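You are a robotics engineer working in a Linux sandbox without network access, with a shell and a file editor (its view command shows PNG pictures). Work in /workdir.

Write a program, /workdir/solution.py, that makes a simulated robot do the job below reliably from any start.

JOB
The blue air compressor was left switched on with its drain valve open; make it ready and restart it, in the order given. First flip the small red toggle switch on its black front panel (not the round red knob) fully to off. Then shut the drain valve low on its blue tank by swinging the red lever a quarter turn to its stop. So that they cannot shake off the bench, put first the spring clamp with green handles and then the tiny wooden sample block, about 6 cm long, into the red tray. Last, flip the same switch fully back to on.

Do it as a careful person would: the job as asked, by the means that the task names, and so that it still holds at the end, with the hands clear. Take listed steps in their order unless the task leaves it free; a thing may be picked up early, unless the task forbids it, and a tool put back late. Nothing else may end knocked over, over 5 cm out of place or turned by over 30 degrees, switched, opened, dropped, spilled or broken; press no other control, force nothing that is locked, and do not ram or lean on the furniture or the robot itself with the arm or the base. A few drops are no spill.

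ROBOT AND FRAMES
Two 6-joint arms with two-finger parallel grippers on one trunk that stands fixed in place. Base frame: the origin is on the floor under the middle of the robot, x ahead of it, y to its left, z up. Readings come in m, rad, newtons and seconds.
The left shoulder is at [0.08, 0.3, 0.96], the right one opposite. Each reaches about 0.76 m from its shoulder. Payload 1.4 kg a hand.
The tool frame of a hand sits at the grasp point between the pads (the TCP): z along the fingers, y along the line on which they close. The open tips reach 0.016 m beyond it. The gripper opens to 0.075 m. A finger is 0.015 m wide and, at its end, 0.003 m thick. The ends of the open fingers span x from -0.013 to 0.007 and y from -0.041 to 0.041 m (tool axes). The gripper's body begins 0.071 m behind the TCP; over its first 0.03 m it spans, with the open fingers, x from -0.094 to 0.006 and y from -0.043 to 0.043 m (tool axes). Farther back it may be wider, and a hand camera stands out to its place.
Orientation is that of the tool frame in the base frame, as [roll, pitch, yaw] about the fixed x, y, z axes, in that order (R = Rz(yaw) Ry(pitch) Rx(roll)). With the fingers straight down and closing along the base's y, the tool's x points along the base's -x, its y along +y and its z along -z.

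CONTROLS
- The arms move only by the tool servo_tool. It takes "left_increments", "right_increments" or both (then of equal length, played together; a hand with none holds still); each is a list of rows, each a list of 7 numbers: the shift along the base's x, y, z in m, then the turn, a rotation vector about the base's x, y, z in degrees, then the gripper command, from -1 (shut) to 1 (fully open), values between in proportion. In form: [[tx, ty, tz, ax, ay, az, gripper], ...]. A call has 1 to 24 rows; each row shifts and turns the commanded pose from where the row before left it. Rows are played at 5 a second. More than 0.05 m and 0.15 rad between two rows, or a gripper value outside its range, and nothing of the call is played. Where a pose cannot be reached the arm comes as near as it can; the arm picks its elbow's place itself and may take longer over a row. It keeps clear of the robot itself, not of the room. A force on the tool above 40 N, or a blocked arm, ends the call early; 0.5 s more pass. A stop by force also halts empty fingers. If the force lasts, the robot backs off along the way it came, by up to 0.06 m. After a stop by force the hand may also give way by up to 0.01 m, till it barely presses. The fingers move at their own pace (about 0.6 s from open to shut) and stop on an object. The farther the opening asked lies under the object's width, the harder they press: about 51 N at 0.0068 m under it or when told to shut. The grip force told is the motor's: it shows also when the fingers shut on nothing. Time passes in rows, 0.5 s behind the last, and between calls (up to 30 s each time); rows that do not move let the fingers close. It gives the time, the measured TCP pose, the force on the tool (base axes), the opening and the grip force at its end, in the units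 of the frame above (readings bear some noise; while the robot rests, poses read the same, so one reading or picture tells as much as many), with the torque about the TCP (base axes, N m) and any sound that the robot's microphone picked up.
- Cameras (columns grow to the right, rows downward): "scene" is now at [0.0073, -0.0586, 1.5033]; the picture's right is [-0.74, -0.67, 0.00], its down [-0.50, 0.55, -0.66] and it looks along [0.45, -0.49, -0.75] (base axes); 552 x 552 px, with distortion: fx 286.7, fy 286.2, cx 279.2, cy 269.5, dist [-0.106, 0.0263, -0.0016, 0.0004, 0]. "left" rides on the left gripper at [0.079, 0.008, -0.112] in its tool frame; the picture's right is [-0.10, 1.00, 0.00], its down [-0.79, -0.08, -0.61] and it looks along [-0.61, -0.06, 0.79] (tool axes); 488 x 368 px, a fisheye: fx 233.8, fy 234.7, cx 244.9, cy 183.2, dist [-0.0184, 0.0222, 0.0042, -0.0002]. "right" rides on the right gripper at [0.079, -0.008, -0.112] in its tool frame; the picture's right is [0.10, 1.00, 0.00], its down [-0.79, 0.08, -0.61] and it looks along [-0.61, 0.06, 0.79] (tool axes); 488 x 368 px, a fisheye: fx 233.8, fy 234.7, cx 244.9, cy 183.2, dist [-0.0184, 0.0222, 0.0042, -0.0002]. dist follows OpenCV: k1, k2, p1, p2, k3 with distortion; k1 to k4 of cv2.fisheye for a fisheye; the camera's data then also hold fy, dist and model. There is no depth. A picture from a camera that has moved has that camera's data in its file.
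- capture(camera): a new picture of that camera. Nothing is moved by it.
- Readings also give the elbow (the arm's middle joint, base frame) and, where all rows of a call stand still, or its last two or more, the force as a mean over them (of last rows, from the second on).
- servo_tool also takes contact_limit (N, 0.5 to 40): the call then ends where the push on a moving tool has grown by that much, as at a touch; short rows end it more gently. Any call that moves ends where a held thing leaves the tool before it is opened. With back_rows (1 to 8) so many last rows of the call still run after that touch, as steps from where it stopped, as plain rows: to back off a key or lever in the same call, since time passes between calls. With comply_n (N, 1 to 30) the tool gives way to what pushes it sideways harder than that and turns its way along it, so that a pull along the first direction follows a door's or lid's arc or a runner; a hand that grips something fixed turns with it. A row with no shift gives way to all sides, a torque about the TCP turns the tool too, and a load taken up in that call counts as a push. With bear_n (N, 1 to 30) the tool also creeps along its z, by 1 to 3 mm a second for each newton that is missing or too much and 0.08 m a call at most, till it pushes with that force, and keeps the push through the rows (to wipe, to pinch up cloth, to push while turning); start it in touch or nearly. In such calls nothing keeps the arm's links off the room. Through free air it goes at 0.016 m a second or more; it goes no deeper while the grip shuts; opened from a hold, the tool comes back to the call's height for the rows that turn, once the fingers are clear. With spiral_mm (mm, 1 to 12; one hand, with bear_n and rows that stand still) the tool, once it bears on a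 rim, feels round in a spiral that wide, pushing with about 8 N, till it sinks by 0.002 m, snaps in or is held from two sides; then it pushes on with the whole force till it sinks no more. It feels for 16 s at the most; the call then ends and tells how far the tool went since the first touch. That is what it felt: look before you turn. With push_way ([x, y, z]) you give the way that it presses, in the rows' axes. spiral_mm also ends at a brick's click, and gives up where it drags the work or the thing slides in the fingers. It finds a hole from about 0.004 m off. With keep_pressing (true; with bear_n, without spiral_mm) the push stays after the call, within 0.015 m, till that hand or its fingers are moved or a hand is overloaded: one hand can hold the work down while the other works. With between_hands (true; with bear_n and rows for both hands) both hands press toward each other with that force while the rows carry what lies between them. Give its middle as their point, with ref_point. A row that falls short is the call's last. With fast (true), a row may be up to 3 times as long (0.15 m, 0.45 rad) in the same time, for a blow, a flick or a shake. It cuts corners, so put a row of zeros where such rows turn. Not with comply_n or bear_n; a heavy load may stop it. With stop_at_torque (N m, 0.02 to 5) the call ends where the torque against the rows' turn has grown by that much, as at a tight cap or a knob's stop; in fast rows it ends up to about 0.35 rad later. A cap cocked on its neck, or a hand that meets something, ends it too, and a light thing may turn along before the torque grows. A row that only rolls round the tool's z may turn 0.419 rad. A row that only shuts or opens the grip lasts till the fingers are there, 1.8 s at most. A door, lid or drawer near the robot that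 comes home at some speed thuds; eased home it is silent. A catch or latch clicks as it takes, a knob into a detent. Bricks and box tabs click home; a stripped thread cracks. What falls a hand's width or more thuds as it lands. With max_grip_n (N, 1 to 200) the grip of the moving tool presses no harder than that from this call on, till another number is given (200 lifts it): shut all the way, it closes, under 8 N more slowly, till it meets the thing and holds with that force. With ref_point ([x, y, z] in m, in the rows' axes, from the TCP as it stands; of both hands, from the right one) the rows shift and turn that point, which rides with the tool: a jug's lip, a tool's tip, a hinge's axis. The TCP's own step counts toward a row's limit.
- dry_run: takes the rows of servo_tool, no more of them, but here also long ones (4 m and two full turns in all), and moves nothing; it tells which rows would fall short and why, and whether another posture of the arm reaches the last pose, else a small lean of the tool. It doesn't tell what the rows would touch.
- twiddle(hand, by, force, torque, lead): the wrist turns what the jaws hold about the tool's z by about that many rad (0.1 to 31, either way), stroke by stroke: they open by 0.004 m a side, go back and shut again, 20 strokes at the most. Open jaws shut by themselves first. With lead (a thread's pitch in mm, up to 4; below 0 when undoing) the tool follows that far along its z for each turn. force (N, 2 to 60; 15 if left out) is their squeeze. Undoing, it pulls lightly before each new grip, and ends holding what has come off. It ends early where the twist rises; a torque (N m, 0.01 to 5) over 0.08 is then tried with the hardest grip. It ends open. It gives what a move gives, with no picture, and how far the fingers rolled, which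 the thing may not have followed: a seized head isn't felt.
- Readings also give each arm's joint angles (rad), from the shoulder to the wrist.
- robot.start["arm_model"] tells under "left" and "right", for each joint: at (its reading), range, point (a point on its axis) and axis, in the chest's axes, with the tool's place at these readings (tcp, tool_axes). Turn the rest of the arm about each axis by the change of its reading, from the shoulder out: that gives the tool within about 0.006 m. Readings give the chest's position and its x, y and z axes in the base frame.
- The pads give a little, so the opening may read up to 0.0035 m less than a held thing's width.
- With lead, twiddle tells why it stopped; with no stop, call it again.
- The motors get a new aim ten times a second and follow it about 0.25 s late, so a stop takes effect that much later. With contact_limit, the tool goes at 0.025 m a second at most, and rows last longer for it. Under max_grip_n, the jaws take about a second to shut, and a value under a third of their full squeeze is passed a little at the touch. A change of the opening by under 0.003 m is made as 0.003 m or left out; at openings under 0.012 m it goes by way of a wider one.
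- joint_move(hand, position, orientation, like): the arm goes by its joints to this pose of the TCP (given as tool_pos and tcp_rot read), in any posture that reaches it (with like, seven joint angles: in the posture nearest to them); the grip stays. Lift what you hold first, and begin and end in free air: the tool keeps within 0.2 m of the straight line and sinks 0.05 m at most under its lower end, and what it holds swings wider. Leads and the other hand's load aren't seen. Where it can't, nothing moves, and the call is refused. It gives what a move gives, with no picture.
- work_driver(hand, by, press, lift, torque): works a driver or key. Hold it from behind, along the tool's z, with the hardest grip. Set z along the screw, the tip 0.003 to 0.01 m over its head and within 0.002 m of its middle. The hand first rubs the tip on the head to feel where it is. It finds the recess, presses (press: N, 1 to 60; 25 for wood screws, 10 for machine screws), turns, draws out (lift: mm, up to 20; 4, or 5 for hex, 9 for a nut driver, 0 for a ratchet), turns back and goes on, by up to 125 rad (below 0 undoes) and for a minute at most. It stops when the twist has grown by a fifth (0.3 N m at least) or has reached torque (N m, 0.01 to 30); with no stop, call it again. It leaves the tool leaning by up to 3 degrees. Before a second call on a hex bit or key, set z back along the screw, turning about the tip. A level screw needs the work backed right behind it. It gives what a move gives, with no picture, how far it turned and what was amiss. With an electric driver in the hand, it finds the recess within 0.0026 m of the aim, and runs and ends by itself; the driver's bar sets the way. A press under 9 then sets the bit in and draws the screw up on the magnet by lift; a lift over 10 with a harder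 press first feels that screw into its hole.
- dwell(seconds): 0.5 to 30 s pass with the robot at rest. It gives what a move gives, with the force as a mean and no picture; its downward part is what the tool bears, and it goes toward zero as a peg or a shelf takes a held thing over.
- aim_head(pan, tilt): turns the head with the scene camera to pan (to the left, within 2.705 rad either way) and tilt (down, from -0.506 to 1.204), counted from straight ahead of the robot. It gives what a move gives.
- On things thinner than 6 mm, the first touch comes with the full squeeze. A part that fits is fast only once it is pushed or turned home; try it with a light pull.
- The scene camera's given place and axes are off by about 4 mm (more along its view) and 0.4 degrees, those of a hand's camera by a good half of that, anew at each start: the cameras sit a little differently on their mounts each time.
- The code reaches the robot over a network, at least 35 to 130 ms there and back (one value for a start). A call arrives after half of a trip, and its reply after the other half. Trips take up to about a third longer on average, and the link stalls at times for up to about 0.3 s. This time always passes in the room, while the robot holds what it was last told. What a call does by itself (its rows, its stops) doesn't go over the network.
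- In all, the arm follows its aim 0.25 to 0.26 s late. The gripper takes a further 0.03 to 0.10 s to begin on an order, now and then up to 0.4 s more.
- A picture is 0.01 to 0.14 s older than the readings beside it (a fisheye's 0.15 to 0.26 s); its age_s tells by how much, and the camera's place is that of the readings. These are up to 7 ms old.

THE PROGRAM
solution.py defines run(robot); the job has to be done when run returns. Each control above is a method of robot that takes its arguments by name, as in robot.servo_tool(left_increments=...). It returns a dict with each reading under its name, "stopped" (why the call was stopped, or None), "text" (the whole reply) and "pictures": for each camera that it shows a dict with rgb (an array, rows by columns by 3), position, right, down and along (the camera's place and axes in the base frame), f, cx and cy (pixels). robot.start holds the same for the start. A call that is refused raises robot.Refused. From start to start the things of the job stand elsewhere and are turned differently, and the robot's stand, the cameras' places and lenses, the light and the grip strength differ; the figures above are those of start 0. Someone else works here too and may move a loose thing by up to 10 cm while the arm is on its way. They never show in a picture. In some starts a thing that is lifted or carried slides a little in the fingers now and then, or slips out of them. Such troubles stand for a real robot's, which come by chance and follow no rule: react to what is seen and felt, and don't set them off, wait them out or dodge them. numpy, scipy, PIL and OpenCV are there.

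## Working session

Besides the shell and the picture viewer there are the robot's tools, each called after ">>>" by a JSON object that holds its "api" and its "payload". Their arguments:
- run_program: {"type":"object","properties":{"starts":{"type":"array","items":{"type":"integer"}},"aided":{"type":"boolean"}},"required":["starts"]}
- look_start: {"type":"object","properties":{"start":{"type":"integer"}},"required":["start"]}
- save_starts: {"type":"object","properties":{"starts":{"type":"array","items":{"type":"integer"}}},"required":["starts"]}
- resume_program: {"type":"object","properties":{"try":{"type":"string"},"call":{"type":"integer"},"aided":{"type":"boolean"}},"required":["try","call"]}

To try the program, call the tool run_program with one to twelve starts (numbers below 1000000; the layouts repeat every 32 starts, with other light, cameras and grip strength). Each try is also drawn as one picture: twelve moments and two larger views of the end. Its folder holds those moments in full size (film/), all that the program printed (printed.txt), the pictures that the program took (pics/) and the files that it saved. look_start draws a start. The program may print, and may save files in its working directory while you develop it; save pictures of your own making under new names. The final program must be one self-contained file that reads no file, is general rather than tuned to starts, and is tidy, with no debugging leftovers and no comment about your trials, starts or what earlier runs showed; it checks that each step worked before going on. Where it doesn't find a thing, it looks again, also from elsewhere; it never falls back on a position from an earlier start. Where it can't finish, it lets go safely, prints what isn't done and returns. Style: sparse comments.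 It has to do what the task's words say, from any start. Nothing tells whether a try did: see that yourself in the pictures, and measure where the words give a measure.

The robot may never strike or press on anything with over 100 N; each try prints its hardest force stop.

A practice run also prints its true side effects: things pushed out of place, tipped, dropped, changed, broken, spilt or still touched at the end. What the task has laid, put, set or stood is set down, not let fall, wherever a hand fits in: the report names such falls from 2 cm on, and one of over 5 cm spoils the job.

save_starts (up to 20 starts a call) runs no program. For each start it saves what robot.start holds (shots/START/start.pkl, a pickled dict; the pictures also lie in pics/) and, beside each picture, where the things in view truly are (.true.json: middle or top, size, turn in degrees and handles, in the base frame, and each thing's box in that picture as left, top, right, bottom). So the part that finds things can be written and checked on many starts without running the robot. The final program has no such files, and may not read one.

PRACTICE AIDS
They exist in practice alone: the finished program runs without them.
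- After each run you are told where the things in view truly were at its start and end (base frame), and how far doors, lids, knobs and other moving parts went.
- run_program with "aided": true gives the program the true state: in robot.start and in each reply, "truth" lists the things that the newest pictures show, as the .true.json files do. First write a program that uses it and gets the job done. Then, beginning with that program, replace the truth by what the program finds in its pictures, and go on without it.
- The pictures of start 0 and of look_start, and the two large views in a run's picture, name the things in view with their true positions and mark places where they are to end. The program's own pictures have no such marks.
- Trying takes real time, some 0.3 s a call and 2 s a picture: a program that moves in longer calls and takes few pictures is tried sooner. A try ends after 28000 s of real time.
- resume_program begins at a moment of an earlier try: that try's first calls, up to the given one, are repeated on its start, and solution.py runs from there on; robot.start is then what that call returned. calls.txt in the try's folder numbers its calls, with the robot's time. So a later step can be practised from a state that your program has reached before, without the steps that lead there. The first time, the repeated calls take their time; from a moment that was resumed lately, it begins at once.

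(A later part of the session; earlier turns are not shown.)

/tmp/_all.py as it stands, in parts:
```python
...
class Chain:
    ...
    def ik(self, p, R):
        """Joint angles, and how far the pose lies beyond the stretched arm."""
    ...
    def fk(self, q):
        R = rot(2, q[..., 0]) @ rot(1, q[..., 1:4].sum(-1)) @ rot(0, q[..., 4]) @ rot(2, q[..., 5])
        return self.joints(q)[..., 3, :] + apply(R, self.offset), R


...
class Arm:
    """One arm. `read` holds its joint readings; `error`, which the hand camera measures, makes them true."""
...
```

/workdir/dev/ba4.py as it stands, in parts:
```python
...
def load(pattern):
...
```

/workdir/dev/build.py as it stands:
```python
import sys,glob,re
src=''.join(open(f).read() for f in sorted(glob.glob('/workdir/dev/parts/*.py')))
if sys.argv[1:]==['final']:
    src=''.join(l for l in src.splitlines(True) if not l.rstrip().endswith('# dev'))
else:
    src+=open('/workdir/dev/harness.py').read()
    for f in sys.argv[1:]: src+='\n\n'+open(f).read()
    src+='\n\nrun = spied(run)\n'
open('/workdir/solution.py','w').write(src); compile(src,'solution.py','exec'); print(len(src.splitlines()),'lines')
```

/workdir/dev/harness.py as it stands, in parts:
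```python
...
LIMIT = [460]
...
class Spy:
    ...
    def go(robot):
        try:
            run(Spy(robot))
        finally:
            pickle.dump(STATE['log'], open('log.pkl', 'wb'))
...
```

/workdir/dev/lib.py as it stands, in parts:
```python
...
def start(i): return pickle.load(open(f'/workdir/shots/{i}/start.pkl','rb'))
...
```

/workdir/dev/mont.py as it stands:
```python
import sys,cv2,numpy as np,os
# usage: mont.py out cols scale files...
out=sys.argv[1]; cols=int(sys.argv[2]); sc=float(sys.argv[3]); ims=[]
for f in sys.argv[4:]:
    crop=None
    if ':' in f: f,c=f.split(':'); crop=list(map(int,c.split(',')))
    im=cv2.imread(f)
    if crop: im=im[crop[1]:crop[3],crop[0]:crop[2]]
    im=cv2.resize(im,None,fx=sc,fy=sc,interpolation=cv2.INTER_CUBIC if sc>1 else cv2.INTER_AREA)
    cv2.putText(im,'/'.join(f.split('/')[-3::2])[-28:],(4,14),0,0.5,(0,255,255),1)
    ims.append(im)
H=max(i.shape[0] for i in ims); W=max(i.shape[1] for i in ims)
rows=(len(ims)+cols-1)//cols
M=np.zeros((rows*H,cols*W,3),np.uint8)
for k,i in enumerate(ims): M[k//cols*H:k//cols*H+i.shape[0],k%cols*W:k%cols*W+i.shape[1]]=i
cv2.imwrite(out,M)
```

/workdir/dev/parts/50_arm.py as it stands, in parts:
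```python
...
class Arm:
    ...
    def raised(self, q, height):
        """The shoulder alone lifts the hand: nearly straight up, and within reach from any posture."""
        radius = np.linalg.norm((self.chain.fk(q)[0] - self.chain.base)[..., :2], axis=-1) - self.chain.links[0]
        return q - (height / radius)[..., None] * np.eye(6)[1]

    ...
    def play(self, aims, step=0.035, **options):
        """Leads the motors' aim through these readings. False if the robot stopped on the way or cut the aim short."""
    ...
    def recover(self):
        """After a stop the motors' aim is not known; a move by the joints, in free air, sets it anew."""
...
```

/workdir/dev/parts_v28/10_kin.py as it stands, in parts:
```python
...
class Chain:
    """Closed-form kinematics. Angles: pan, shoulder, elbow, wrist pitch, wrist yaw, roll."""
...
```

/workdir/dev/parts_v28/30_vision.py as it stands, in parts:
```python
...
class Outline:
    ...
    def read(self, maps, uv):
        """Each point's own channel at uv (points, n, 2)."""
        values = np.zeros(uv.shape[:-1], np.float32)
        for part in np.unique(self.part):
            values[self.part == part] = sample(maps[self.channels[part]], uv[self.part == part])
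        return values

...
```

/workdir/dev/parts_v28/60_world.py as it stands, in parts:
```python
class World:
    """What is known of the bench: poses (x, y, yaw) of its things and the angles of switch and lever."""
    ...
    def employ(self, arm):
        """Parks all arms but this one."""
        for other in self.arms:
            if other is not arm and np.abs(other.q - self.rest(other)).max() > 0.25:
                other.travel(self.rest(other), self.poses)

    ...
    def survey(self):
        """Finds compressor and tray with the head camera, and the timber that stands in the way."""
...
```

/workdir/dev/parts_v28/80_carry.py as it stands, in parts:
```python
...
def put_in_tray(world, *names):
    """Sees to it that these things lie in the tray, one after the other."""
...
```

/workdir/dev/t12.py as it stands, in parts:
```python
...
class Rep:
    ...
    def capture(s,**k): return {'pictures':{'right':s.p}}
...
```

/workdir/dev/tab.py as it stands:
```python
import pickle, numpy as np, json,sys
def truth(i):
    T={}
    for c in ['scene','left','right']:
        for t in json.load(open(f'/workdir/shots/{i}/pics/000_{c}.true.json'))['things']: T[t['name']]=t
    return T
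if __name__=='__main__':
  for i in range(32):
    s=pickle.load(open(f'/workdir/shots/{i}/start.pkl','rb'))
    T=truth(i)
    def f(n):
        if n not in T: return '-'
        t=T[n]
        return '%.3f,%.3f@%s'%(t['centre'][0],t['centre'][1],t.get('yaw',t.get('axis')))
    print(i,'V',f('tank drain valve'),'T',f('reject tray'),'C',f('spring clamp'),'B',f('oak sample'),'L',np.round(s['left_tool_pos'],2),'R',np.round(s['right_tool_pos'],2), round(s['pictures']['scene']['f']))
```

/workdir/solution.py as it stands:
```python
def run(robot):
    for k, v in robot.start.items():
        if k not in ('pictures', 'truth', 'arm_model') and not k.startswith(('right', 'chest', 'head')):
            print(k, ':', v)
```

```bash
cd /workdir; cat dev/parts/10_kin.py; python - <<'E'
import pickle
s=pickle.load(open('shots/25/start.pkl','rb'))
import json
print(s['arm_model']['left'])
E
```

```text
def rot(axis, angle):
    """Rotation matrices about a base axis (0, 1, 2) for an array of angles."""
    angle = np.asarray(angle, float)
    c, s = np.cos(angle), np.sin(angle)
    i, j = (axis + 1) % 3, (axis + 2) % 3
    R = np.zeros(angle.shape + (3, 3))
    R[..., axis, axis] = 1
    R[..., i, i], R[..., i, j], R[..., j, i], R[..., j, j] = c, -s, s, c
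    return R


def apply(R, v):
    return np.einsum('...ij,...j->...i', R, v)


def wrap(a, period=2 * np.pi):
    return (a + period / 2) % period - period / 2


LEVEL = rot(1, np.pi / 2)


def tool_rot(yaw, pitch, roll=0.0):
    """Fingers along `yaw`, `pitch` below the horizon; at roll 0 the camera is under them."""
    return rot(2, yaw) @ rot(1, pitch) @ LEVEL @ rot(2, roll)


class Chain:
    """Closed-form kinematics. Angles: pan, shoulder, elbow, wrist pitch, wrist yaw, roll."""

    def __init__(self, model, chest):
        moving = [i for i, (lo, hi) in enumerate(model['range']) if hi > lo]
        point = np.array(model['point'])[moving] + chest
        axis = np.array(model['axis'])[moving]
        tcp, R = np.array(model['tcp']) + chest, np.array(model['tool_axes']).T
        wrist = point[5] + axis[5] * ((point[4] - point[5]) @ axis[5])
        self.base = np.r_[point[0, :2], point[1, 2]]
        self.links = np.linalg.norm(np.diff([self.base, *point[1:4], wrist], axis=0), axis=1)
        self.offset = R.T @ (tcp - wrist)
        q = self.ik(tcp, R)[0]
        side = rot(2, q[0])[:, 1]
        own = [UP, side, side, side, (rot(2, q[0]) @ rot(1, q[1:4].sum()))[:, 0], R[:, 2]]
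        sign = np.sign((axis * own).sum(1))
        span = np.array(model['range'])[moving] - np.array(model['at'])[moving][:, None]
        self.low, self.high = np.sort(q[:, None] + sign[:, None] * span, axis=1).T
        self.low[2] = 0.0

    def ik(self, p, R):
        """Joint angles, and how far the pose lies beyond the stretched arm."""
        a1, a2, a3, a4 = self.links
        w = p - apply(R, self.offset) - self.base
        pan = np.arctan2(w[..., 1], w[..., 0])
        M = rot(2, -pan) @ R
        lean = np.arctan2(M[..., 0, 2], M[..., 2, 2]) % (2 * np.pi)
        yaw = -np.arcsin(np.clip(M[..., 1, 2], -1, 1))
        roll = np.arctan2(M[..., 1, 0], M[..., 1, 1])
        r = np.hypot(w[..., 0], w[..., 1]) - a1 - a4 * np.sin(lean)
        h = w[..., 2] - a4 * np.cos(lean)
        d = np.hypot(r, h)
        elbow = np.arccos(np.clip((d * d - a2 * a2 - a3 * a3) / (2 * a2 * a3), -1, 1))
        shoulder = np.arctan2(r, h) - np.arctan2(a3 * np.sin(elbow), a2 + a3 * np.cos(elbow))
        return np.stack([pan, shoulder, elbow, lean - shoulder - elbow, yaw, roll], -1), d - a2 - a3

    def joints(self, q):
        """Places of shoulder, elbow and the two wrist joints."""
        lean = np.cumsum(q[..., 1:4], -1)
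        r = self.links[0] + np.cumsum(self.links[1:] * np.sin(lean), -1)
        h = np.cumsum(self.links[1:] * np.cos(lean), -1)
        r = np.concatenate([np.full_like(r[..., :1], self.links[0]), r], -1)
        h = np.concatenate([np.zeros_like(h[..., :1]), h], -1)
        return self.base + np.stack([r * np.cos(q[..., :1]), r * np.sin(q[..., :1]), h], -1)

    def fk(self, q):
        R = rot(2, q[..., 0]) @ rot(1, q[..., 1:4].sum(-1)) @ rot(0, q[..., 4]) @ rot(2, q[..., 5])
        return self.joints(q)[..., 3, :] + apply(R, self.offset), R
{'at': [0.00611, 0.13282, 0.0, 2.06106, 0.92817, 1.57499, -0.00489], 'range': [[-2.58309, 3.01942], [-1.53589, 2.05949], [0.0, 0.0], [0.03491, 3.05433], [-1.53589, 1.53589], [0.03491, 3.10669], [-2.05949, 2.05949]], 'point': [[0.06, 0.3, -0.0409], [0.08, 0.2999, 0.0], [0.08, 0.2999, 0.0], [0.115, 0.2996, 0.2617], [0.3489, 0.2982, 0.1674], [0.3899, 0.298, 0.0942], [0.3511, 0.2984, 0.0582]], 'axis': [[0.0, 0.0, -1.0], [0.0061, 1.0, 0.0], [0.0, 0.0, 0.0], [0.0061, 1.0, 0.0], [0.0061, 1.0, 0.0], [0.9998, -0.0061, 0.0195], [-0.0195, -0.0041, 0.9998]], 'slides': [False, False, False, False, False, False, False], 'tcp': [0.3096, 0.2994, -0.0737], 'tool_axes': [[-0.9998, 0.011, -0.0195], [0.0109, 0.9999, 0.0043], [0.0195, 0.0041, -0.9998]]}
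```

```bash
cd /workdir; cat > /tmp/a1.py <<'E'
import pickle,glob,numpy as np
np.set_printoptions(precision=3,suppress=True,linewidth=170)
rows=[];allq=[]
for f in sorted(glob.glob('runs/0[23]*/log.pkl')):
    try: L=pickle.load(open(f,'rb'))
    except Exception as e: continue
    for i,(n,kw,r) in enumerate(L):
        for s in ('left','right'):
            if s+'_increments' in kw and s+'_joint angles' in r:
                k=[k for k in r if k.startswith(s+' joints allow')]
                q=np.array(r[s+'_joint angles'])[[0,1,3,4,5,6]]
                a=r[k[0]] if k else [9,-9]
                rows.append(np.r_[q,a,s=='left',r[s+'_torque'],r[s+'_ft_force']])
R=np.array(rows);print(R.shape)
np.save('/tmp/allow.npy',R)
import collections
print(collections.Counter(map(tuple,R[:,6:8])).most_common(30))
m=(R[:,6]<9)
import matplotlib
E
python /tmp/a1.py
```

```text
(10941, 15)
[((np.float64(3.665), np.float64(-0.349)), 1148), ((np.float64(3.84), np.float64(-0.175)), 1068), ((np.float64(3.491), np.float64(-0.524)), 935), ((np.float64(3.491), np.float64(-0.349)), 690), ((np.float64(2.094), np.float64(-2.094)), 464), ((np.float64(1.92), np.float64(-2.269)), 290), ((np.float64(3.316), np.float64(-0.698)), 282), ((np.float64(3.142), np.float64(-0.873)), 239), ((np.float64(2.094), np.float64(-1.92)), 233), ((np.float64(2.967), np.float64(-1.047)), 228), ((np.float64(1.92), np.float64(-2.094)), 198), ((np.float64(1.571), np.float64(-2.618)), 178), ((np.float64(3.665), np.float64(-0.175)), 174), ((np.float64(1.745), np.float64(-2.269)), 160), ((np.float64(2.967), np.float64(-1.222)), 147), ((np.float64(2.269), np.float64(-1.92)), 147), ((np.float64(2.618), np.float64(-1.571)), 146), ((np.float64(4.014), np.float64(-0.175)), 134), ((np.float64(1.745), np.float64(-2.443)), 132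), ((np.float64(3.316), np.float64(-0.524)), 128), ((np.float64(2.443), np.float64(-1.571)), 114), ((np.float64(1.396), np.float64(-2.793)), 108), ((np.float64(2.269), np.float64(-1.745)), 100), ((np.float64(1.396), np.float64(-2.618)), 98), ((np.float64(4.014), np.float64(0.0)), 91), ((np.float64(3.142), np.float64(-1.047)), 86), ((np.float64(0.524), np.float64(-0.349)), 86), ((np.float64(0.349), np.float64(-0.349)), 75), ((np.float64(3.84), np.float64(0.0)), 74), ((np.float64(0.524), np.float64(-0.524)), 73)]Traceback (most recent call last):
  File "/tmp/a1.py", line 19, in <module>
    import matplotlib
ModuleNotFoundError: No module named 'matplotlib'
```

```bash
cd /workdir; cat > /tmp/a2.py <<'E'
import numpy as np, cv2
np.set_printoptions(precision=2,suppress=True,linewidth=170)
R=np.load('/tmp/allow.npy')
# columns q0..q5, plus, minus
tot=R[:,6]-R[:,7]
lim=tot<3.7
print(lim.sum())
S=R[lim]
# expected by range: plus = 2.059-q5 ?, check sign on unrestricted
U=R[~lim&(R[:,6]<9)]
print(np.corrcoef(U[:,5],U[:,6])[0,1], np.percentile(U[:,6]+U[:,5],[1,50,99]), np.percentile(U[:,7]+U[:,5],[1,50,99]))
im=np.full((700,1400,3),255,np.uint8)
for k,(a,b) in enumerate(((3,5),(3,4))):
    for r in R:
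        c=(0,0,255) if r[6]-r[7]<3.7 else (180,180,180)
        x=int(350+r[a]*200)+700*k; y=int(350-(r[b]-(1.571 if b==4 else 0))*150)
        cv2.circle(im,(x,y),1,c,-1)
cv2.imwrite('/tmp/a2.png',im)
idx=np.argsort(S[:,6]-S[:,7])
print(S[idx[::max(1,len(S)//50)]][:, :15])
E
python /tmp/a2.py
```

```text
1953
0.26369550472447295 [-0.56  2.15  5.73] [-4.75 -1.93  1.89]
[[  0.37   1.01   0.49   1.35   1.52   1.92   0.     0.     1.     0.     0.12  -0.07  14.1   -4.2    1.6 ]
 [  0.55   1.1    0.58   1.32   1.96  -1.9    0.    -0.17   1.     0.05   0.01  -0.02   2.3   -1.6    1.3 ]
 [  0.29   0.9    0.53   1.33   1.14  -1.57   0.    -0.35   0.    -0.03  -0.01  -0.03   9.1    3.     2.4 ]
 [  0.28   0.87   0.74   0.86   1.71  -1.84   0.17  -0.35   1.    -0.11   0.1    0.01  -8.3    2.6   -2.4 ]
 [  0.53   1.37   0.5   -0.     2.02   1.74   0.17  -0.35   1.    -0.58  -0.71  -0.22 -19.    10.    -0.3 ]
 [  0.58   1.34   0.39  -0.14   2.13   1.48   0.    -0.52   1.    -0.08  -0.06   0.02   3.8   -4.5    2.3 ]
 [  0.69   0.71   0.76   1.12   1.67  -1.7    0.35  -0.35   1.    -0.07  -0.07   0.02  -6.3    4.7   -5.3 ]
 [  0.23   0.89   0.73   1.27   1.97   1.57   0.35  -0.35   0.     0.06   0.08  -0.01  13.4    3.3    3.2 ]
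 [  0.5    1.16   0.48   0.22   2.1   -1.38   0.17  -0.52   0.    -0.3    0.11  -0.63   0.3   -1.3    0.3 ]
 [  0.47   1.04   0.7    0.06   1.9    1.67   0.52  -0.17   1.     0.61  -0.07  -0.19 -12.1    5.4   -1.6 ]
 [  0.56   0.68   0.97   1.04   1.79  -1.84   0.17  -0.7    1.    -0.14  -0.06   0.01  -9.4    7.1   -3.8 ]
 [  0.52   1.27   0.69  -0.11   2.07   1.65   0.52  -0.35   1.    -0.13  -0.67  -0.07  -6.7    4.1    0.1 ]
 [  0.29   0.96   0.65   1.44   1.18  -1.25   0.17  -0.7    0.    -0.03  -0.01  -0.03  -0.9   -0.1    0.6 ]
 [  0.56   1.28   0.58  -0.07   2.15   1.49   0.35  -0.52   1.     0.03  -0.02   0.01   7.9   -4.5   -0.3 ]
 [  0.51   1.34   0.64  -0.17   2.     1.6    0.52  -0.35   1.    -0.84  -1.12   0.21 -27.9   14.6    1.  ]
 [  0.07   0.59   1.03   1.38   1.68   1.7    0.35  -0.7    0.    -0.06   0.02  -0.03  -5.1   -0.3   -1.2 ]
 [  0.51   1.26   0.71  -0.22   1.98   1.6    0.7   -0.35   1.    -0.53  -0.45  -0.12 -24.2   14.6    1.7 ]
 [  0.48   0.73   0.8    1.44   1.28  -1.34   0.7   -0.35   1.     0.03   0.04   0.06   0.4   -1.3   -0.4 ]
 [  0.4    0.9    0.62   1.32   1.24  -1.04   0.87  -0.17   1.    -0.09  -0.04  -0.02  -1.8   -0.1   -2.1 ]
 [  0.47   1.     0.62   0.94   1.06  -1.05   0.87  -0.17   1.     0.09  -0.01  -0.02   3.5   -1.6   -1.5 ]
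 [  0.14   0.55   1.09   1.35   1.74   1.7    0.17  -0.87   0.    -0.01   0.06   0.    -0.8   -0.3    0.3 ]
 [  0.51   1.3    0.65  -0.14   1.99   1.56   0.52  -0.52   1.    -0.43  -0.42   0.08 -15.3    8.2    3.7 ]
 [  0.42   0.81   0.72   0.9    1.03  -1.11   0.87  -0.35   1.     0.06   0.04   0.07   4.7   -3.2    2.1 ]
 [  0.51   0.94   0.82  -0.03   2.04   1.68   0.87  -0.35   1.    -0.07  -0.05  -0.05  -9.8    6.9   -6.1 ]
 [  0.44   1.22   0.78  -0.14   1.99   1.72   0.87  -0.35   1.    -0.53   0.04   0.07  -6.7    2.6   -0.1 ]
 [  0.19   0.73   0.88   1.15   1.97   1.46   0.52  -0.7    0.    -0.01  -0.13  -0.06 -11.1   -2.    -4.7 ]
 [  0.35   0.81   0.68   1.08   1.08  -1.19   0.87  -0.35   1.    -0.02   0.05  -0.06  14.2   -3.5    4.1 ]
 [  0.12   0.79   0.92   1.16   1.15  -1.42   0.7   -0.52   0.    -0.07   0.07  -0.02  -3.2   -0.6   -0.1 ]
 [  0.41   1.22   0.83  -0.24   1.84   1.68   1.05  -0.35   1.    -0.65  -0.47   0.03 -15.1    6.9    0.3 ]
 [  0.5    1.32   0.72  -0.26   1.93   1.74   1.05  -0.35   1.    -0.44  -0.6    0.17  -4.3    2.9   -0.2 ]
 [  0.49   1.04   0.85  -0.25   2.02   1.57   1.05  -0.35   1.     0.     0.11   0.   -10.2    4.5    0.  ]
 [  0.68   0.7    0.94   0.92   1.93  -1.45   0.52  -0.87   1.    -0.07   0.04  -0.03  -5.6    4.9   -1.9 ]
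 [ -0.32   0.84   0.96   1.31   1.55   1.51   0.52  -0.87   0.     0.03   0.04   0.03  -1.3    0.    -1.1 ]
 [  0.2    0.62   0.96   1.35   1.54  -1.4    0.87  -0.52   0.     0.11   0.14  -0.03  -9.8   -2.1   -7.3 ]
 [  0.5    1.26   0.74  -0.27   1.92   1.55   0.87  -0.52   1.    -0.52   0.01   0.04 -17.8   10.     0.3 ]
 [  0.72   0.61   0.96   1.33   1.72   1.35   0.7   -0.87   0.     0.11  -0.02   0.07  -8.4   -8.5   -4.9 ]
 [  0.52   1.19   0.84  -0.31   2.     1.9    1.4   -0.17   1.    -0.06  -0.04   0.09 -11.2    5.1    0.5 ]
 [  0.36   1.03   0.45   1.51   1.56  -0.51   1.57   0.     1.    -0.02   0.05  -0.01   4.6   -1.7    0.5 ]
 [  0.42   1.16   0.86  -0.09   1.92   1.55   1.05  -0.52   1.    -0.61  -0.74   0.25 -19.9    9.8    0.4 ]
 [  0.42   0.86   0.99  -0.06   1.94   1.69   1.4   -0.35   1.     0.03   0.03   0.03   2.8   -2.     1.8 ]
 [  0.61   0.73   1.14   1.14   1.29   1.84   1.57  -0.17   1.    -0.06   0.     0.     1.9   -1.1   -1.5 ]
 [  0.48   1.25   0.83  -0.37   1.89   1.83   1.57  -0.17   1.     0.05   0.03   0.03  14.2   -8.    -3.4 ]
 [  0.56   1.23   0.79  -0.62   2.02   1.48   1.4   -0.52   1.    -0.05  -0.01   0.02 -14.9    8.7    4.3 ]
 [  0.51   0.98   0.67   1.22   1.88   0.77   1.22  -0.7    0.    -0.02  -0.03   0.07  -9.9   -5.1   -1.  ]
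 [  0.48   1.06   0.96  -0.45   2.     1.63   1.75  -0.35   1.    -0.06  -0.12   0.04  -6.8    4.1   -2.5 ]
 [  0.55   1.24   0.8   -0.72   2.02   1.43   1.57  -0.52   1.    -0.01  -0.01   0.04  -0.3    0.7    4.2 ]
 [  0.49   1.07   0.92  -0.46   2.02   1.51   1.75  -0.52   1.    -0.01   0.1    0.11   7.9   -4.1    3.3 ]
 [  0.5    1.2    0.86  -0.76   2.01   1.41   1.92  -0.52   1.    -0.1   -0.12   0.09  -0.9    0.8   -0.5 ]
 [  0.5    1.16   0.99  -0.45   1.9    1.72   2.44  -0.17   1.    -0.01  -0.12   0.06 -13.5    7.1    2.6 ]
 [  0.59   0.96   1.06  -0.53   2.07   1.53   2.27  -0.52   1.     0.02  -0.1    0.05 -11.2    6.8   -0.4 ]
 [  0.5    1.09   1.06  -0.92   2.03   1.42   2.97  -0.52   1.    -0.02   0.01   0.01   0.5    0.2    0.8 ]]
```

```bash
cd /workdir; cat > /tmp/a3.py <<'E'
import sys; sys.path.insert(0,'dev')
from lib import *
import pickle
np.set_printoptions(precision=3,suppress=True,linewidth=170)
s=pickle.load(open('shots/25/start.pkl','rb'))
ch=Chain(s['arm_model']['left'],np.array(s['chest position']))
print(ch.low,ch.high, ch.links, ch.offset)
for pos,rpy,F,T in (([0.5501,0.0943,0.9421],[-2.927,-0.22,-1.951],[8.1,-1.5,-1.0],[-.25,-.84,-.06]),([0.5566,0.0952,0.9449],[-2.897,-0.213,-1.956],[-15.4,2.9,-4.4],[-.03,-.26,.03])):
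    R=Rotation.from_euler('xyz',rpy).as_matrix(); q=ch.ik(np.array(pos),R)[0]
    p,Rs=ch.fk(q+np.vstack([np.zeros(6),1e-5*np.eye(6)]))
    Jv=(p[1:]-p[0])/1e-5; Jw=Rotation.from_matrix(Rs[1:]@Rs[0].T).as_rotvec()/1e-5
    tau=Jv@F+Jw@T
    print(q,'tau',tau,'lag',-tau/Arm.STIFFNESS)
E
python /tmp/a3.py; ls runs/036_start1017/film runs/033_start1017/pics | head -70
```

```text
[-3.019 -1.535  0.    -1.296 -1.536 -2.059] [2.583 2.06  2.814 1.776 1.536 2.06 ] [0.02  0.264 0.252 0.074] [ 0.044 -0.     0.166]
[-0.242  1.003  0.32   1.63   0.243 -1.479] tau [ 0.873 -0.517 -1.907 -2.66  -0.229 -0.082] lag [-0.011  0.006  0.024  0.266  0.023  0.008]
[-0.238  1.002  0.315  1.607  0.241 -1.476] tau [-1.688  2.225  3.473  3.389  0.009  0.75 ] lag [ 0.021 -0.028 -0.043 -0.339 -0.001 -0.075]
runs/033_start1017/pics:
000_left.json
000_left.png
000_right.json
000_right.png
000_scene.json
000_scene.png
009_scene.json
009_scene.png
014_scene.json
014_scene.png
018_left.json
018_left.png
021_left.json
021_left.png
042_left.json
042_left.png
046_left.json
046_left.png
050_left.json
050_left.png
073_left.json
073_left.png
077_left.json
077_left.png
080_left.json
080_left.png
100_left.json
100_left.png
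106_scene.json
106_scene.png
110_left.json
110_left.png
113_left.json
113_left.png
134_left.json
134_left.png
140_right.json
140_right.png
144_right.json
144_right.png
150_left.json
150_left.png
157_left.json
157_left.png
164_left.json
164_left.png
174_left.json
174_left.png
181_left.json
181_left.png
188_left.json
188_left.png
195_left.json
195_left.png
202_left.json
202_left.png
212_left.json
212_left.png
223_left.json
223_left.png
230_scene.json
230_scene.png
233_scene.json
233_scene.png
236_scene.json
236_scene.png
239_left.json
239_left.png
246_left.json
```

```bash
cd /workdir; ls runs/036_start1017/film; cat dev/exp_relay.py; python dev/mont.py /tmp/m.png 2 1.0 runs/033_start1017/film/05_253s.png runs/033_start1017/film/06_321s.png runs/033_start1017/pics/150_left.png runs/033_start1017/pics/157_left.png; python - <<'E'
import json,glob,numpy as np
for f in sorted(glob.glob('/workdir/runs/033_start1017/pics/*left.json'))[8:34]:
    j=json.load(open(f)); print(f[-13:],np.round(j['position'],3),np.round(j['along'],2),np.round(j['right'],2))
E
```

```text
00_0s.png
01_14s.png
02_45s.png
03_56s.png
04_73s.png
05_84s.png
06_104s.png
07_116s.png
08_157s.png
09_175s.png
10_226s.png
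11_239s.png
def run(robot):
    start = dict(robot.start)
    start.setdefault('arm_model', pickle.load(open('/workdir/shots/11/start.pkl', 'rb'))['arm_model']) if 'arm_model' not in start else None
    start['pictures'] = {c: robot.capture(camera=c)['pictures'][c] for c in ('left', 'right', 'scene')}
    robot.start = start
    world = World(robot)
    world.angles = np.array([SWITCH_THROW, 0.0]); world.handled = {'clamp', 'block'}
    world.centre = np.array([0.48, 0.19])
    world.survey()
    print(world.forms.get('clamp', CLAMP).slope)
    put_in_tray(world, 'clamp')
    world.employ(None)
080_left.json [ 0.569 -0.007  0.989] [ 0.9   0.43 -0.1 ] [-0.09 -0.03 -1.  ]
100_left.json [ 0.546 -0.001  0.99 ] [ 0.9   0.43 -0.09] [-0.08 -0.03 -1.  ]
110_left.json [0.364 0.196 1.074] [ 0.78 -0.46 -0.44] [0.55 0.83 0.11]
113_left.json [0.426 0.16  1.025] [ 0.68 -0.43 -0.6 ] [0.56 0.83 0.05]
134_left.json [0.483 0.17  1.116] [-0.32 -0.57 -0.76] [ 0.62 -0.73  0.28]
150_left.json [0.485 0.088 1.119] [ 0.46  0.32 -0.83] [-0.86  0.4  -0.32]
157_left.json [0.479 0.061 1.117] [ 0.44  0.29 -0.85] [-0.86  0.41 -0.3 ]
164_left.json [0.479 0.059 1.121] [ 0.45  0.29 -0.84] [-0.86  0.41 -0.32]
174_left.json [0.477 0.059 1.123] [ 0.45  0.3  -0.84] [-0.86  0.41 -0.32]
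181_left.json [0.476 0.061 1.116] [ 0.42  0.3  -0.86] [-0.87  0.41 -0.28]
188_left.json [0.478 0.061 1.116] [ 0.42  0.3  -0.86] [-0.87  0.41 -0.29]
195_left.json [0.476 0.059 1.115] [ 0.42  0.3  -0.86] [-0.87  0.41 -0.28]
202_left.json [0.474 0.06  1.124] [ 0.44  0.29 -0.85] [-0.86  0.41 -0.31]
212_left.json [0.485 0.087 1.12 ] [ 0.46  0.3  -0.83] [-0.85  0.41 -0.33]
223_left.json [0.475 0.063 1.122] [ 0.43  0.3  -0.85] [-0.87  0.4  -0.29]
239_left.json [0.474 0.044 1.106] [ 0.45  0.41 -0.79] [-0.86  0.42 -0.27]
246_left.json [0.473 0.058 1.11 ] [ 0.39  0.32 -0.87] [-0.88  0.41 -0.24]
259_left.json [0.474 0.062 1.118] [ 0.41  0.3  -0.86] [-0.87  0.41 -0.28]
269_left.json [0.471 0.06  1.124] [ 0.43  0.3  -0.86] [-0.87  0.41 -0.29]
285_left.json [0.472 0.06  1.123] [ 0.42  0.29 -0.86] [-0.87  0.41 -0.29]
295_left.json [0.474 0.06  1.117] [ 0.41  0.3  -0.86] [-0.87  0.41 -0.28]
316_left.json [0.505 0.194 1.106] [-0.01 -0.64 -0.77] [ 0.85 -0.41  0.33]
324_left.json [0.523 0.18  1.065] [-0.01 -0.62 -0.79] [ 0.86 -0.41  0.31]
343_left.json [0.427 0.184 1.118] [-0.07 -0.62 -0.78] [ 0.83 -0.47  0.29]
427_left.json [ 0.538 -0.07   1.035] [0.78 0.61 0.1 ] [ 0.07  0.08 -0.99]
432_left.json [ 0.566 -0.063  1.056] [0.77 0.62 0.13] [ 0.1   0.09 -0.99]
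```

View /tmp/m.png

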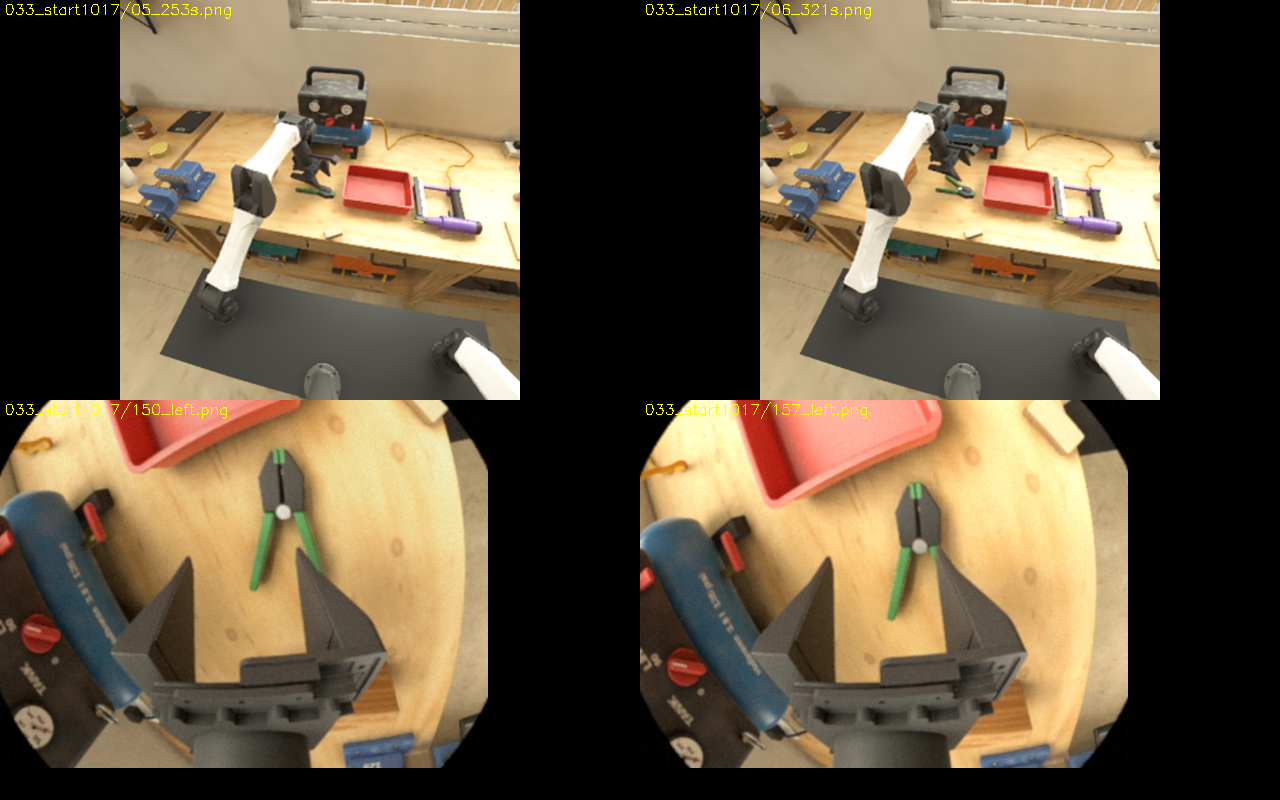

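```bash
cd /workdir; cat > dev/exp_wrist.py <<'E'
def run(robot):
    start = dict(robot.start)
    start['arm_model'] = pickle.load(open('/workdir/shots/25/start.pkl', 'rb'))['arm_model']
    start['pictures'] = {c: robot.capture(camera=c)['pictures'][c] for c in ('left', 'right', 'scene')}
    robot.start = start
    world = World(robot)
    for arm, base in ((world.arms[0], [-0.24, 0.55, 0.7]),):
        arm.adrift = True
        arm.recover()
        for yaw, roll in ((0.24, -1.48), (0.0, -1.48), (-0.24, -1.48), (0.24, 0.0), (0.24, 1.48), (0.0, 0.0)):
            out = []
            for w in (1.5, 1.6, 1.68, 1.75):
                ok = arm.play([np.r_[base, w, yaw, roll]])
                out.append('%.3f>%.3f%s' % (w, arm.read[3], '' if ok else '!'))
                if not ok:
                    arm.recover()
            print(yaw, roll, out, arm.reply['left_torque'], np.round(arm.aim - arm.read, 3))
            arm.play([np.r_[base, 1.4, yaw, roll]])
E
python dev/build.py dev/exp_wrist.py; tail -5 solution.py
```

```text
1769 lines
            print(yaw, roll, out, arm.reply['left_torque'], np.round(arm.aim - arm.read, 3))
            arm.play([np.r_[base, 1.4, yaw, roll]])


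run = spied(run)
```

>>> {"api": "resume_program", "payload": {"try": "033_start1017", "call": 127, "aided": true}}

```text
start 1017: the program ran to its end; ended at 278 s after 34 calls; force stops 0; side effects: none; picture: runs/037_start1017/film.png
truly, at the start (base frame, m): compressor switch middle [0.731, 0.03, 1.064], turned to 24.0 degrees (shut -24.0, open 24.0); tank drain valve middle [0.737, 0.06, 0.951], turned to 90.0 degrees (shut 0.0, open 90.0); spring clamp middle [0.499, 0.142, 0.89], turned -26.0 degrees; reject tray middle [0.558, -0.095, 0.91], turned 90.0 degrees; oak sample middle [0.356, 0.04, 0.889], turned 118.0 degrees; nailer safety nose middle [0.44, -0.242, 0.906], slid to -0.0 (shut 0.0, open 0.006); brad nailer middle [0.537, -0.345, 0.906], turned 90.0 degrees; newel block middle [0.53, 0.35, 0.924], turned -10.0 degrees; nailer magazine middle [0.56, -0.251, 0.904], slid to 0.0 (shut 0.0, open 0.11); spring clamp handle middle [0.489, 0.103, 0.89], turned to -0.0 degrees (shut 0.0, open 38.0); pulls drawer middle [0.564, -0.173, 0.761], slid to 0.0 (shut 0.0, open 0.328); hinges drawer middle [0.564, 0.443, 0.761], slid to 0.0 (shut 0.0, open 0.328); nailer magazine catch middle [0.625, -0.236, 0.906], turned to -0.0 degrees (shut 0.0, open 14.0); niche back middle [0.43, -0.7, 0.886], turned -93.0 degrees
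truly, at the end (base frame, m): compressor switch middle [0.732, 0.029, 1.052], turned to -24.0 degrees (shut -24.0, open 24.0); tank drain valve middle [0.738, 0.04, 0.931], turned to -0.0 degrees (shut 0.0, open 90.0); spring clamp middle [0.554, 0.125, 0.89], turned -106.0 degrees; reject tray middle [0.558, -0.095, 0.91], turned 90.0 degrees; oak sample middle [0.356, 0.04, 0.889], turned 118.0 degrees; spring clamp handle middle [0.513, 0.127, 0.89], turned to -0.0 degrees (shut 0.0, open 38.0); newel block middle [0.53, 0.35, 0.924], turned -10.0 degrees; safety valve ring middle [0.725, 0.219, 1.058], slid to -0.0 (shut 0.0, open 0.008); air regulator knob middle [0.736, 0.119, 1.058], turned to 45.0 degrees (shut -90.0, open 90.0); nailer trigger middle [0.494, -0.365, 0.906], slid to -0.0 (shut 0.0, open 0.006); brad nailer middle [0.537, -0.345, 0.906], turned 90.0 degrees; air compressor middle [0.827, 0.12, 1.057], turned -90.0 degrees; nailer safety nose middle [0.44, -0.242, 0.906], slid to -0.0 (shut 0.0, open 0.006); hinges drawer middle [0.564, 0.443, 0.761], slid to 0.0 (shut 0.0, open 0.328); niche back middle [0.43, -0.7, 0.886], turned -93.0 degrees; power cord middle [0.845, 0.35, 0.898]
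truly, parts that move: compressor switch turns from -24 (shut) to 24 (open) degrees: 24 at the start, -24 to 24 on the way, -24 at the end; tank drain valve turns from 0 (shut) to 90 (open) degrees: 90 at the start, -0 to 90 on the way, -0 at the end; nailer safety nose slides from 0 (shut) to 6 (open) mm: -0 at the start, -0 to -0 on the way, -0 at the end; nailer magazine slides from 0 (shut) to 110 (open) mm: 0 at the start, 0 to 0 on the way, 0 at the end; spring clamp handle turns from 0 (shut) to 38 (open) degrees: -0 at the start, -0 to -0 on the way, -0 at the end; pulls drawer slides from 0 (shut) to 328 (open) mm: 0 at the start, 0 to 0 on the way, 0 at the end; hinges drawer slides from 0 (shut) to 328 (open) mm: 0 at the start, 0 to 0 on the way, 0 at the end; nailer magazine catch turns from 0 (shut) to 14 (open) degrees: -0 at the start, -0 to -0 on the way, -0 at the end
0.24 -1.48 ['1.500>1.513', '1.600>1.600', '1.680>1.676', '1.750>1.715'] [-0.12, -0.22, -0.05] [ 0.003 -0.008  0.013  0.035 -0.002 -0.   ]
0.0 -1.48 ['1.500>1.507', '1.600>1.602', '1.680>1.676', '1.750>1.720'] [-0.12, -0.28, 0.03] [ 0.    -0.003 -0.002  0.03  -0.006  0.002]
-0.24 -1.48 ['1.500>1.496', '1.600>1.607', '1.680>1.682', '1.750>1.723'] [-0.04, -0.19, 0.0] [ 0.    -0.008  0.021  0.027 -0.003  0.003]
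0.24 0.0 ['1.500>1.494', '1.600>1.593', '1.680>1.671', '1.750>1.714'] [-0.07, -0.22, -0.02] [ 0.004 -0.004  0.     0.036  0.     0.004]
0.24 1.48 ['1.500>1.497', '1.600>1.597', '1.680>1.677', '1.750>1.714'] [-0.1, -0.24, -0.03] [ 0.002 -0.002  0.005  0.036 -0.     0.005]
0.0 0.0 ['1.500>1.498', '1.600>1.594', '1.680>1.674', '1.750>1.720'] [-0.05, -0.18, -0.07] [-0.001 -0.008  0.002  0.03  -0.006  0.   ]
```

```bash
cd /workdir; cat > dev/exp_1017.py <<'E'
def run(robot):
    start = dict(robot.start)
    start['arm_model'] = pickle.load(open('/workdir/shots/25/start.pkl', 'rb'))['arm_model']
    start['pictures'] = {c: robot.capture(camera=c)['pictures'][c] for c in ('left', 'right', 'scene')}
    robot.start = start
    LIMIT[0] = 75
    world = World(robot)
    world.angles = np.array([-SWITCH_THROW, 0.0]); world.handled = {'clamp'}
    world.centre = np.array([0.48, 0.09])
    arm = world.arms[0]
    arm.adrift = True
    arm.recover()
    arm.go(arm.raised(arm.q, 0.15))
    world.survey()
    put_in_tray(world, 'clamp')
    world.employ(None)
E
python dev/build.py dev/exp_1017.py
```

```text
1767 lines
```

>>> {"api": "resume_program", "payload": {"try": "033_start1017", "call": 127, "aided": true}}

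```text
start 1017: the program crashed; ended at 389 s after 76 calls; force stops 0; side effects: pinch clamp was dropped, not set down; spring clamp was let fall 6 cm into its place; picture: runs/038_start1017/film.png
truly, at the start (base frame, m): compressor switch middle [0.731, 0.03, 1.064], turned to 24.0 degrees (shut -24.0, open 24.0); tank drain valve middle [0.737, 0.06, 0.951], turned to 90.0 degrees (shut 0.0, open 90.0); spring clamp middle [0.499, 0.142, 0.89], turned -26.0 degrees; reject tray middle [0.558, -0.095, 0.91], turned 90.0 degrees; oak sample middle [0.356, 0.04, 0.889], turned 118.0 degrees; nailer safety nose middle [0.44, -0.242, 0.906], slid to -0.0 (shut 0.0, open 0.006); brad nailer middle [0.537, -0.345, 0.906], turned 90.0 degrees; newel block middle [0.53, 0.35, 0.924], turned -10.0 degrees; nailer magazine middle [0.56, -0.251, 0.904], slid to 0.0 (shut 0.0, open 0.11); spring clamp handle middle [0.489, 0.103, 0.89], turned to -0.0 degrees (shut 0.0, open 38.0); pulls drawer middle [0.564, -0.173, 0.761], slid to 0.0 (shut 0.0, open 0.328); hinges drawer middle [0.564, 0.443, 0.761], slid to 0.0 (shut 0.0, open 0.328); nailer magazine catch middle [0.625, -0.236, 0.906], turned to -0.0 degrees (shut 0.0, open 14.0); niche back middle [0.43, -0.7, 0.886], turned -93.0 degrees
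truly, at the end (base frame, m): compressor switch middle [0.732, 0.029, 1.052], turned to -24.0 degrees (shut -24.0, open 24.0); tank drain valve middle [0.738, 0.04, 0.931], turned to -0.0 degrees (shut 0.0, open 90.0); spring clamp middle [0.445, 0.144, 0.89], turned -105.0 degrees; reject tray middle [0.558, -0.095, 0.91], turned 90.0 degrees; oak sample middle [0.356, 0.04, 0.889], turned 118.0 degrees; spring clamp handle middle [0.405, 0.146, 0.89], turned to -0.0 degrees (shut 0.0, open 38.0); vise jaw middle [0.32, 0.65, 0.955], slid to 0.0493 (shut 0.0, open 0.1); newel block middle [0.53, 0.35, 0.924], turned -10.0 degrees; vise screw middle [0.251, 0.618, 0.888], turned to 3547.5 degrees (shut 0.0, open 7200.0); air regulator knob middle [0.736, 0.119, 1.058], turned to 45.0 degrees (shut -90.0, open 90.0); safety valve ring middle [0.725, 0.219, 1.058], slid to -0.0 (shut 0.0, open 0.008); pulls drawer middle [0.564, -0.173, 0.761], slid to 0.0 (shut 0.0, open 0.328); hinges drawer middle [0.564, 0.443, 0.761], slid to 0.0 (shut 0.0, open 0.328); nailer magazine middle [0.56, -0.251, 0.904], slid to 0.0 (shut 0.0, open 0.11); nailer magazine catch middle [0.625, -0.236, 0.906], turned to -0.0 degrees (shut 0.0, open 14.0); air compressor middle [0.827, 0.12, 1.057], turned -90.0 degrees
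truly, parts that move: compressor switch turns from -24 (shut) to 24 (open) degrees: 24 at the start, -24 to 24 on the way, -24 at the end; tank drain valve turns from 0 (shut) to 90 (open) degrees: 90 at the start, -0 to 90 on the way, -0 at the end; nailer safety nose slides from 0 (shut) to 6 (open) mm: -0 at the start, -0 to -0 on the way, -0 at the end; nailer magazine slides from 0 (shut) to 110 (open) mm: 0 at the start, 0 to 0 on the way, 0 at the end; spring clamp handle turns from 0 (shut) to 38 (open) degrees: -0 at the start, -0 to -0 on the way, -0 at the end; pulls drawer slides from 0 (shut) to 328 (open) mm: 0 at the start, 0 to 0 on the way, 0 at the end; hinges drawer slides from 0 (shut) to 328 (open) mm: 0 at the start, 0 to 0 on the way, 0 at the end; nailer magazine catch turns from 0 (shut) to 14 (open) degrees: -0 at the start, -0 to -0 on the way, -0 at the end
dev call limit
```

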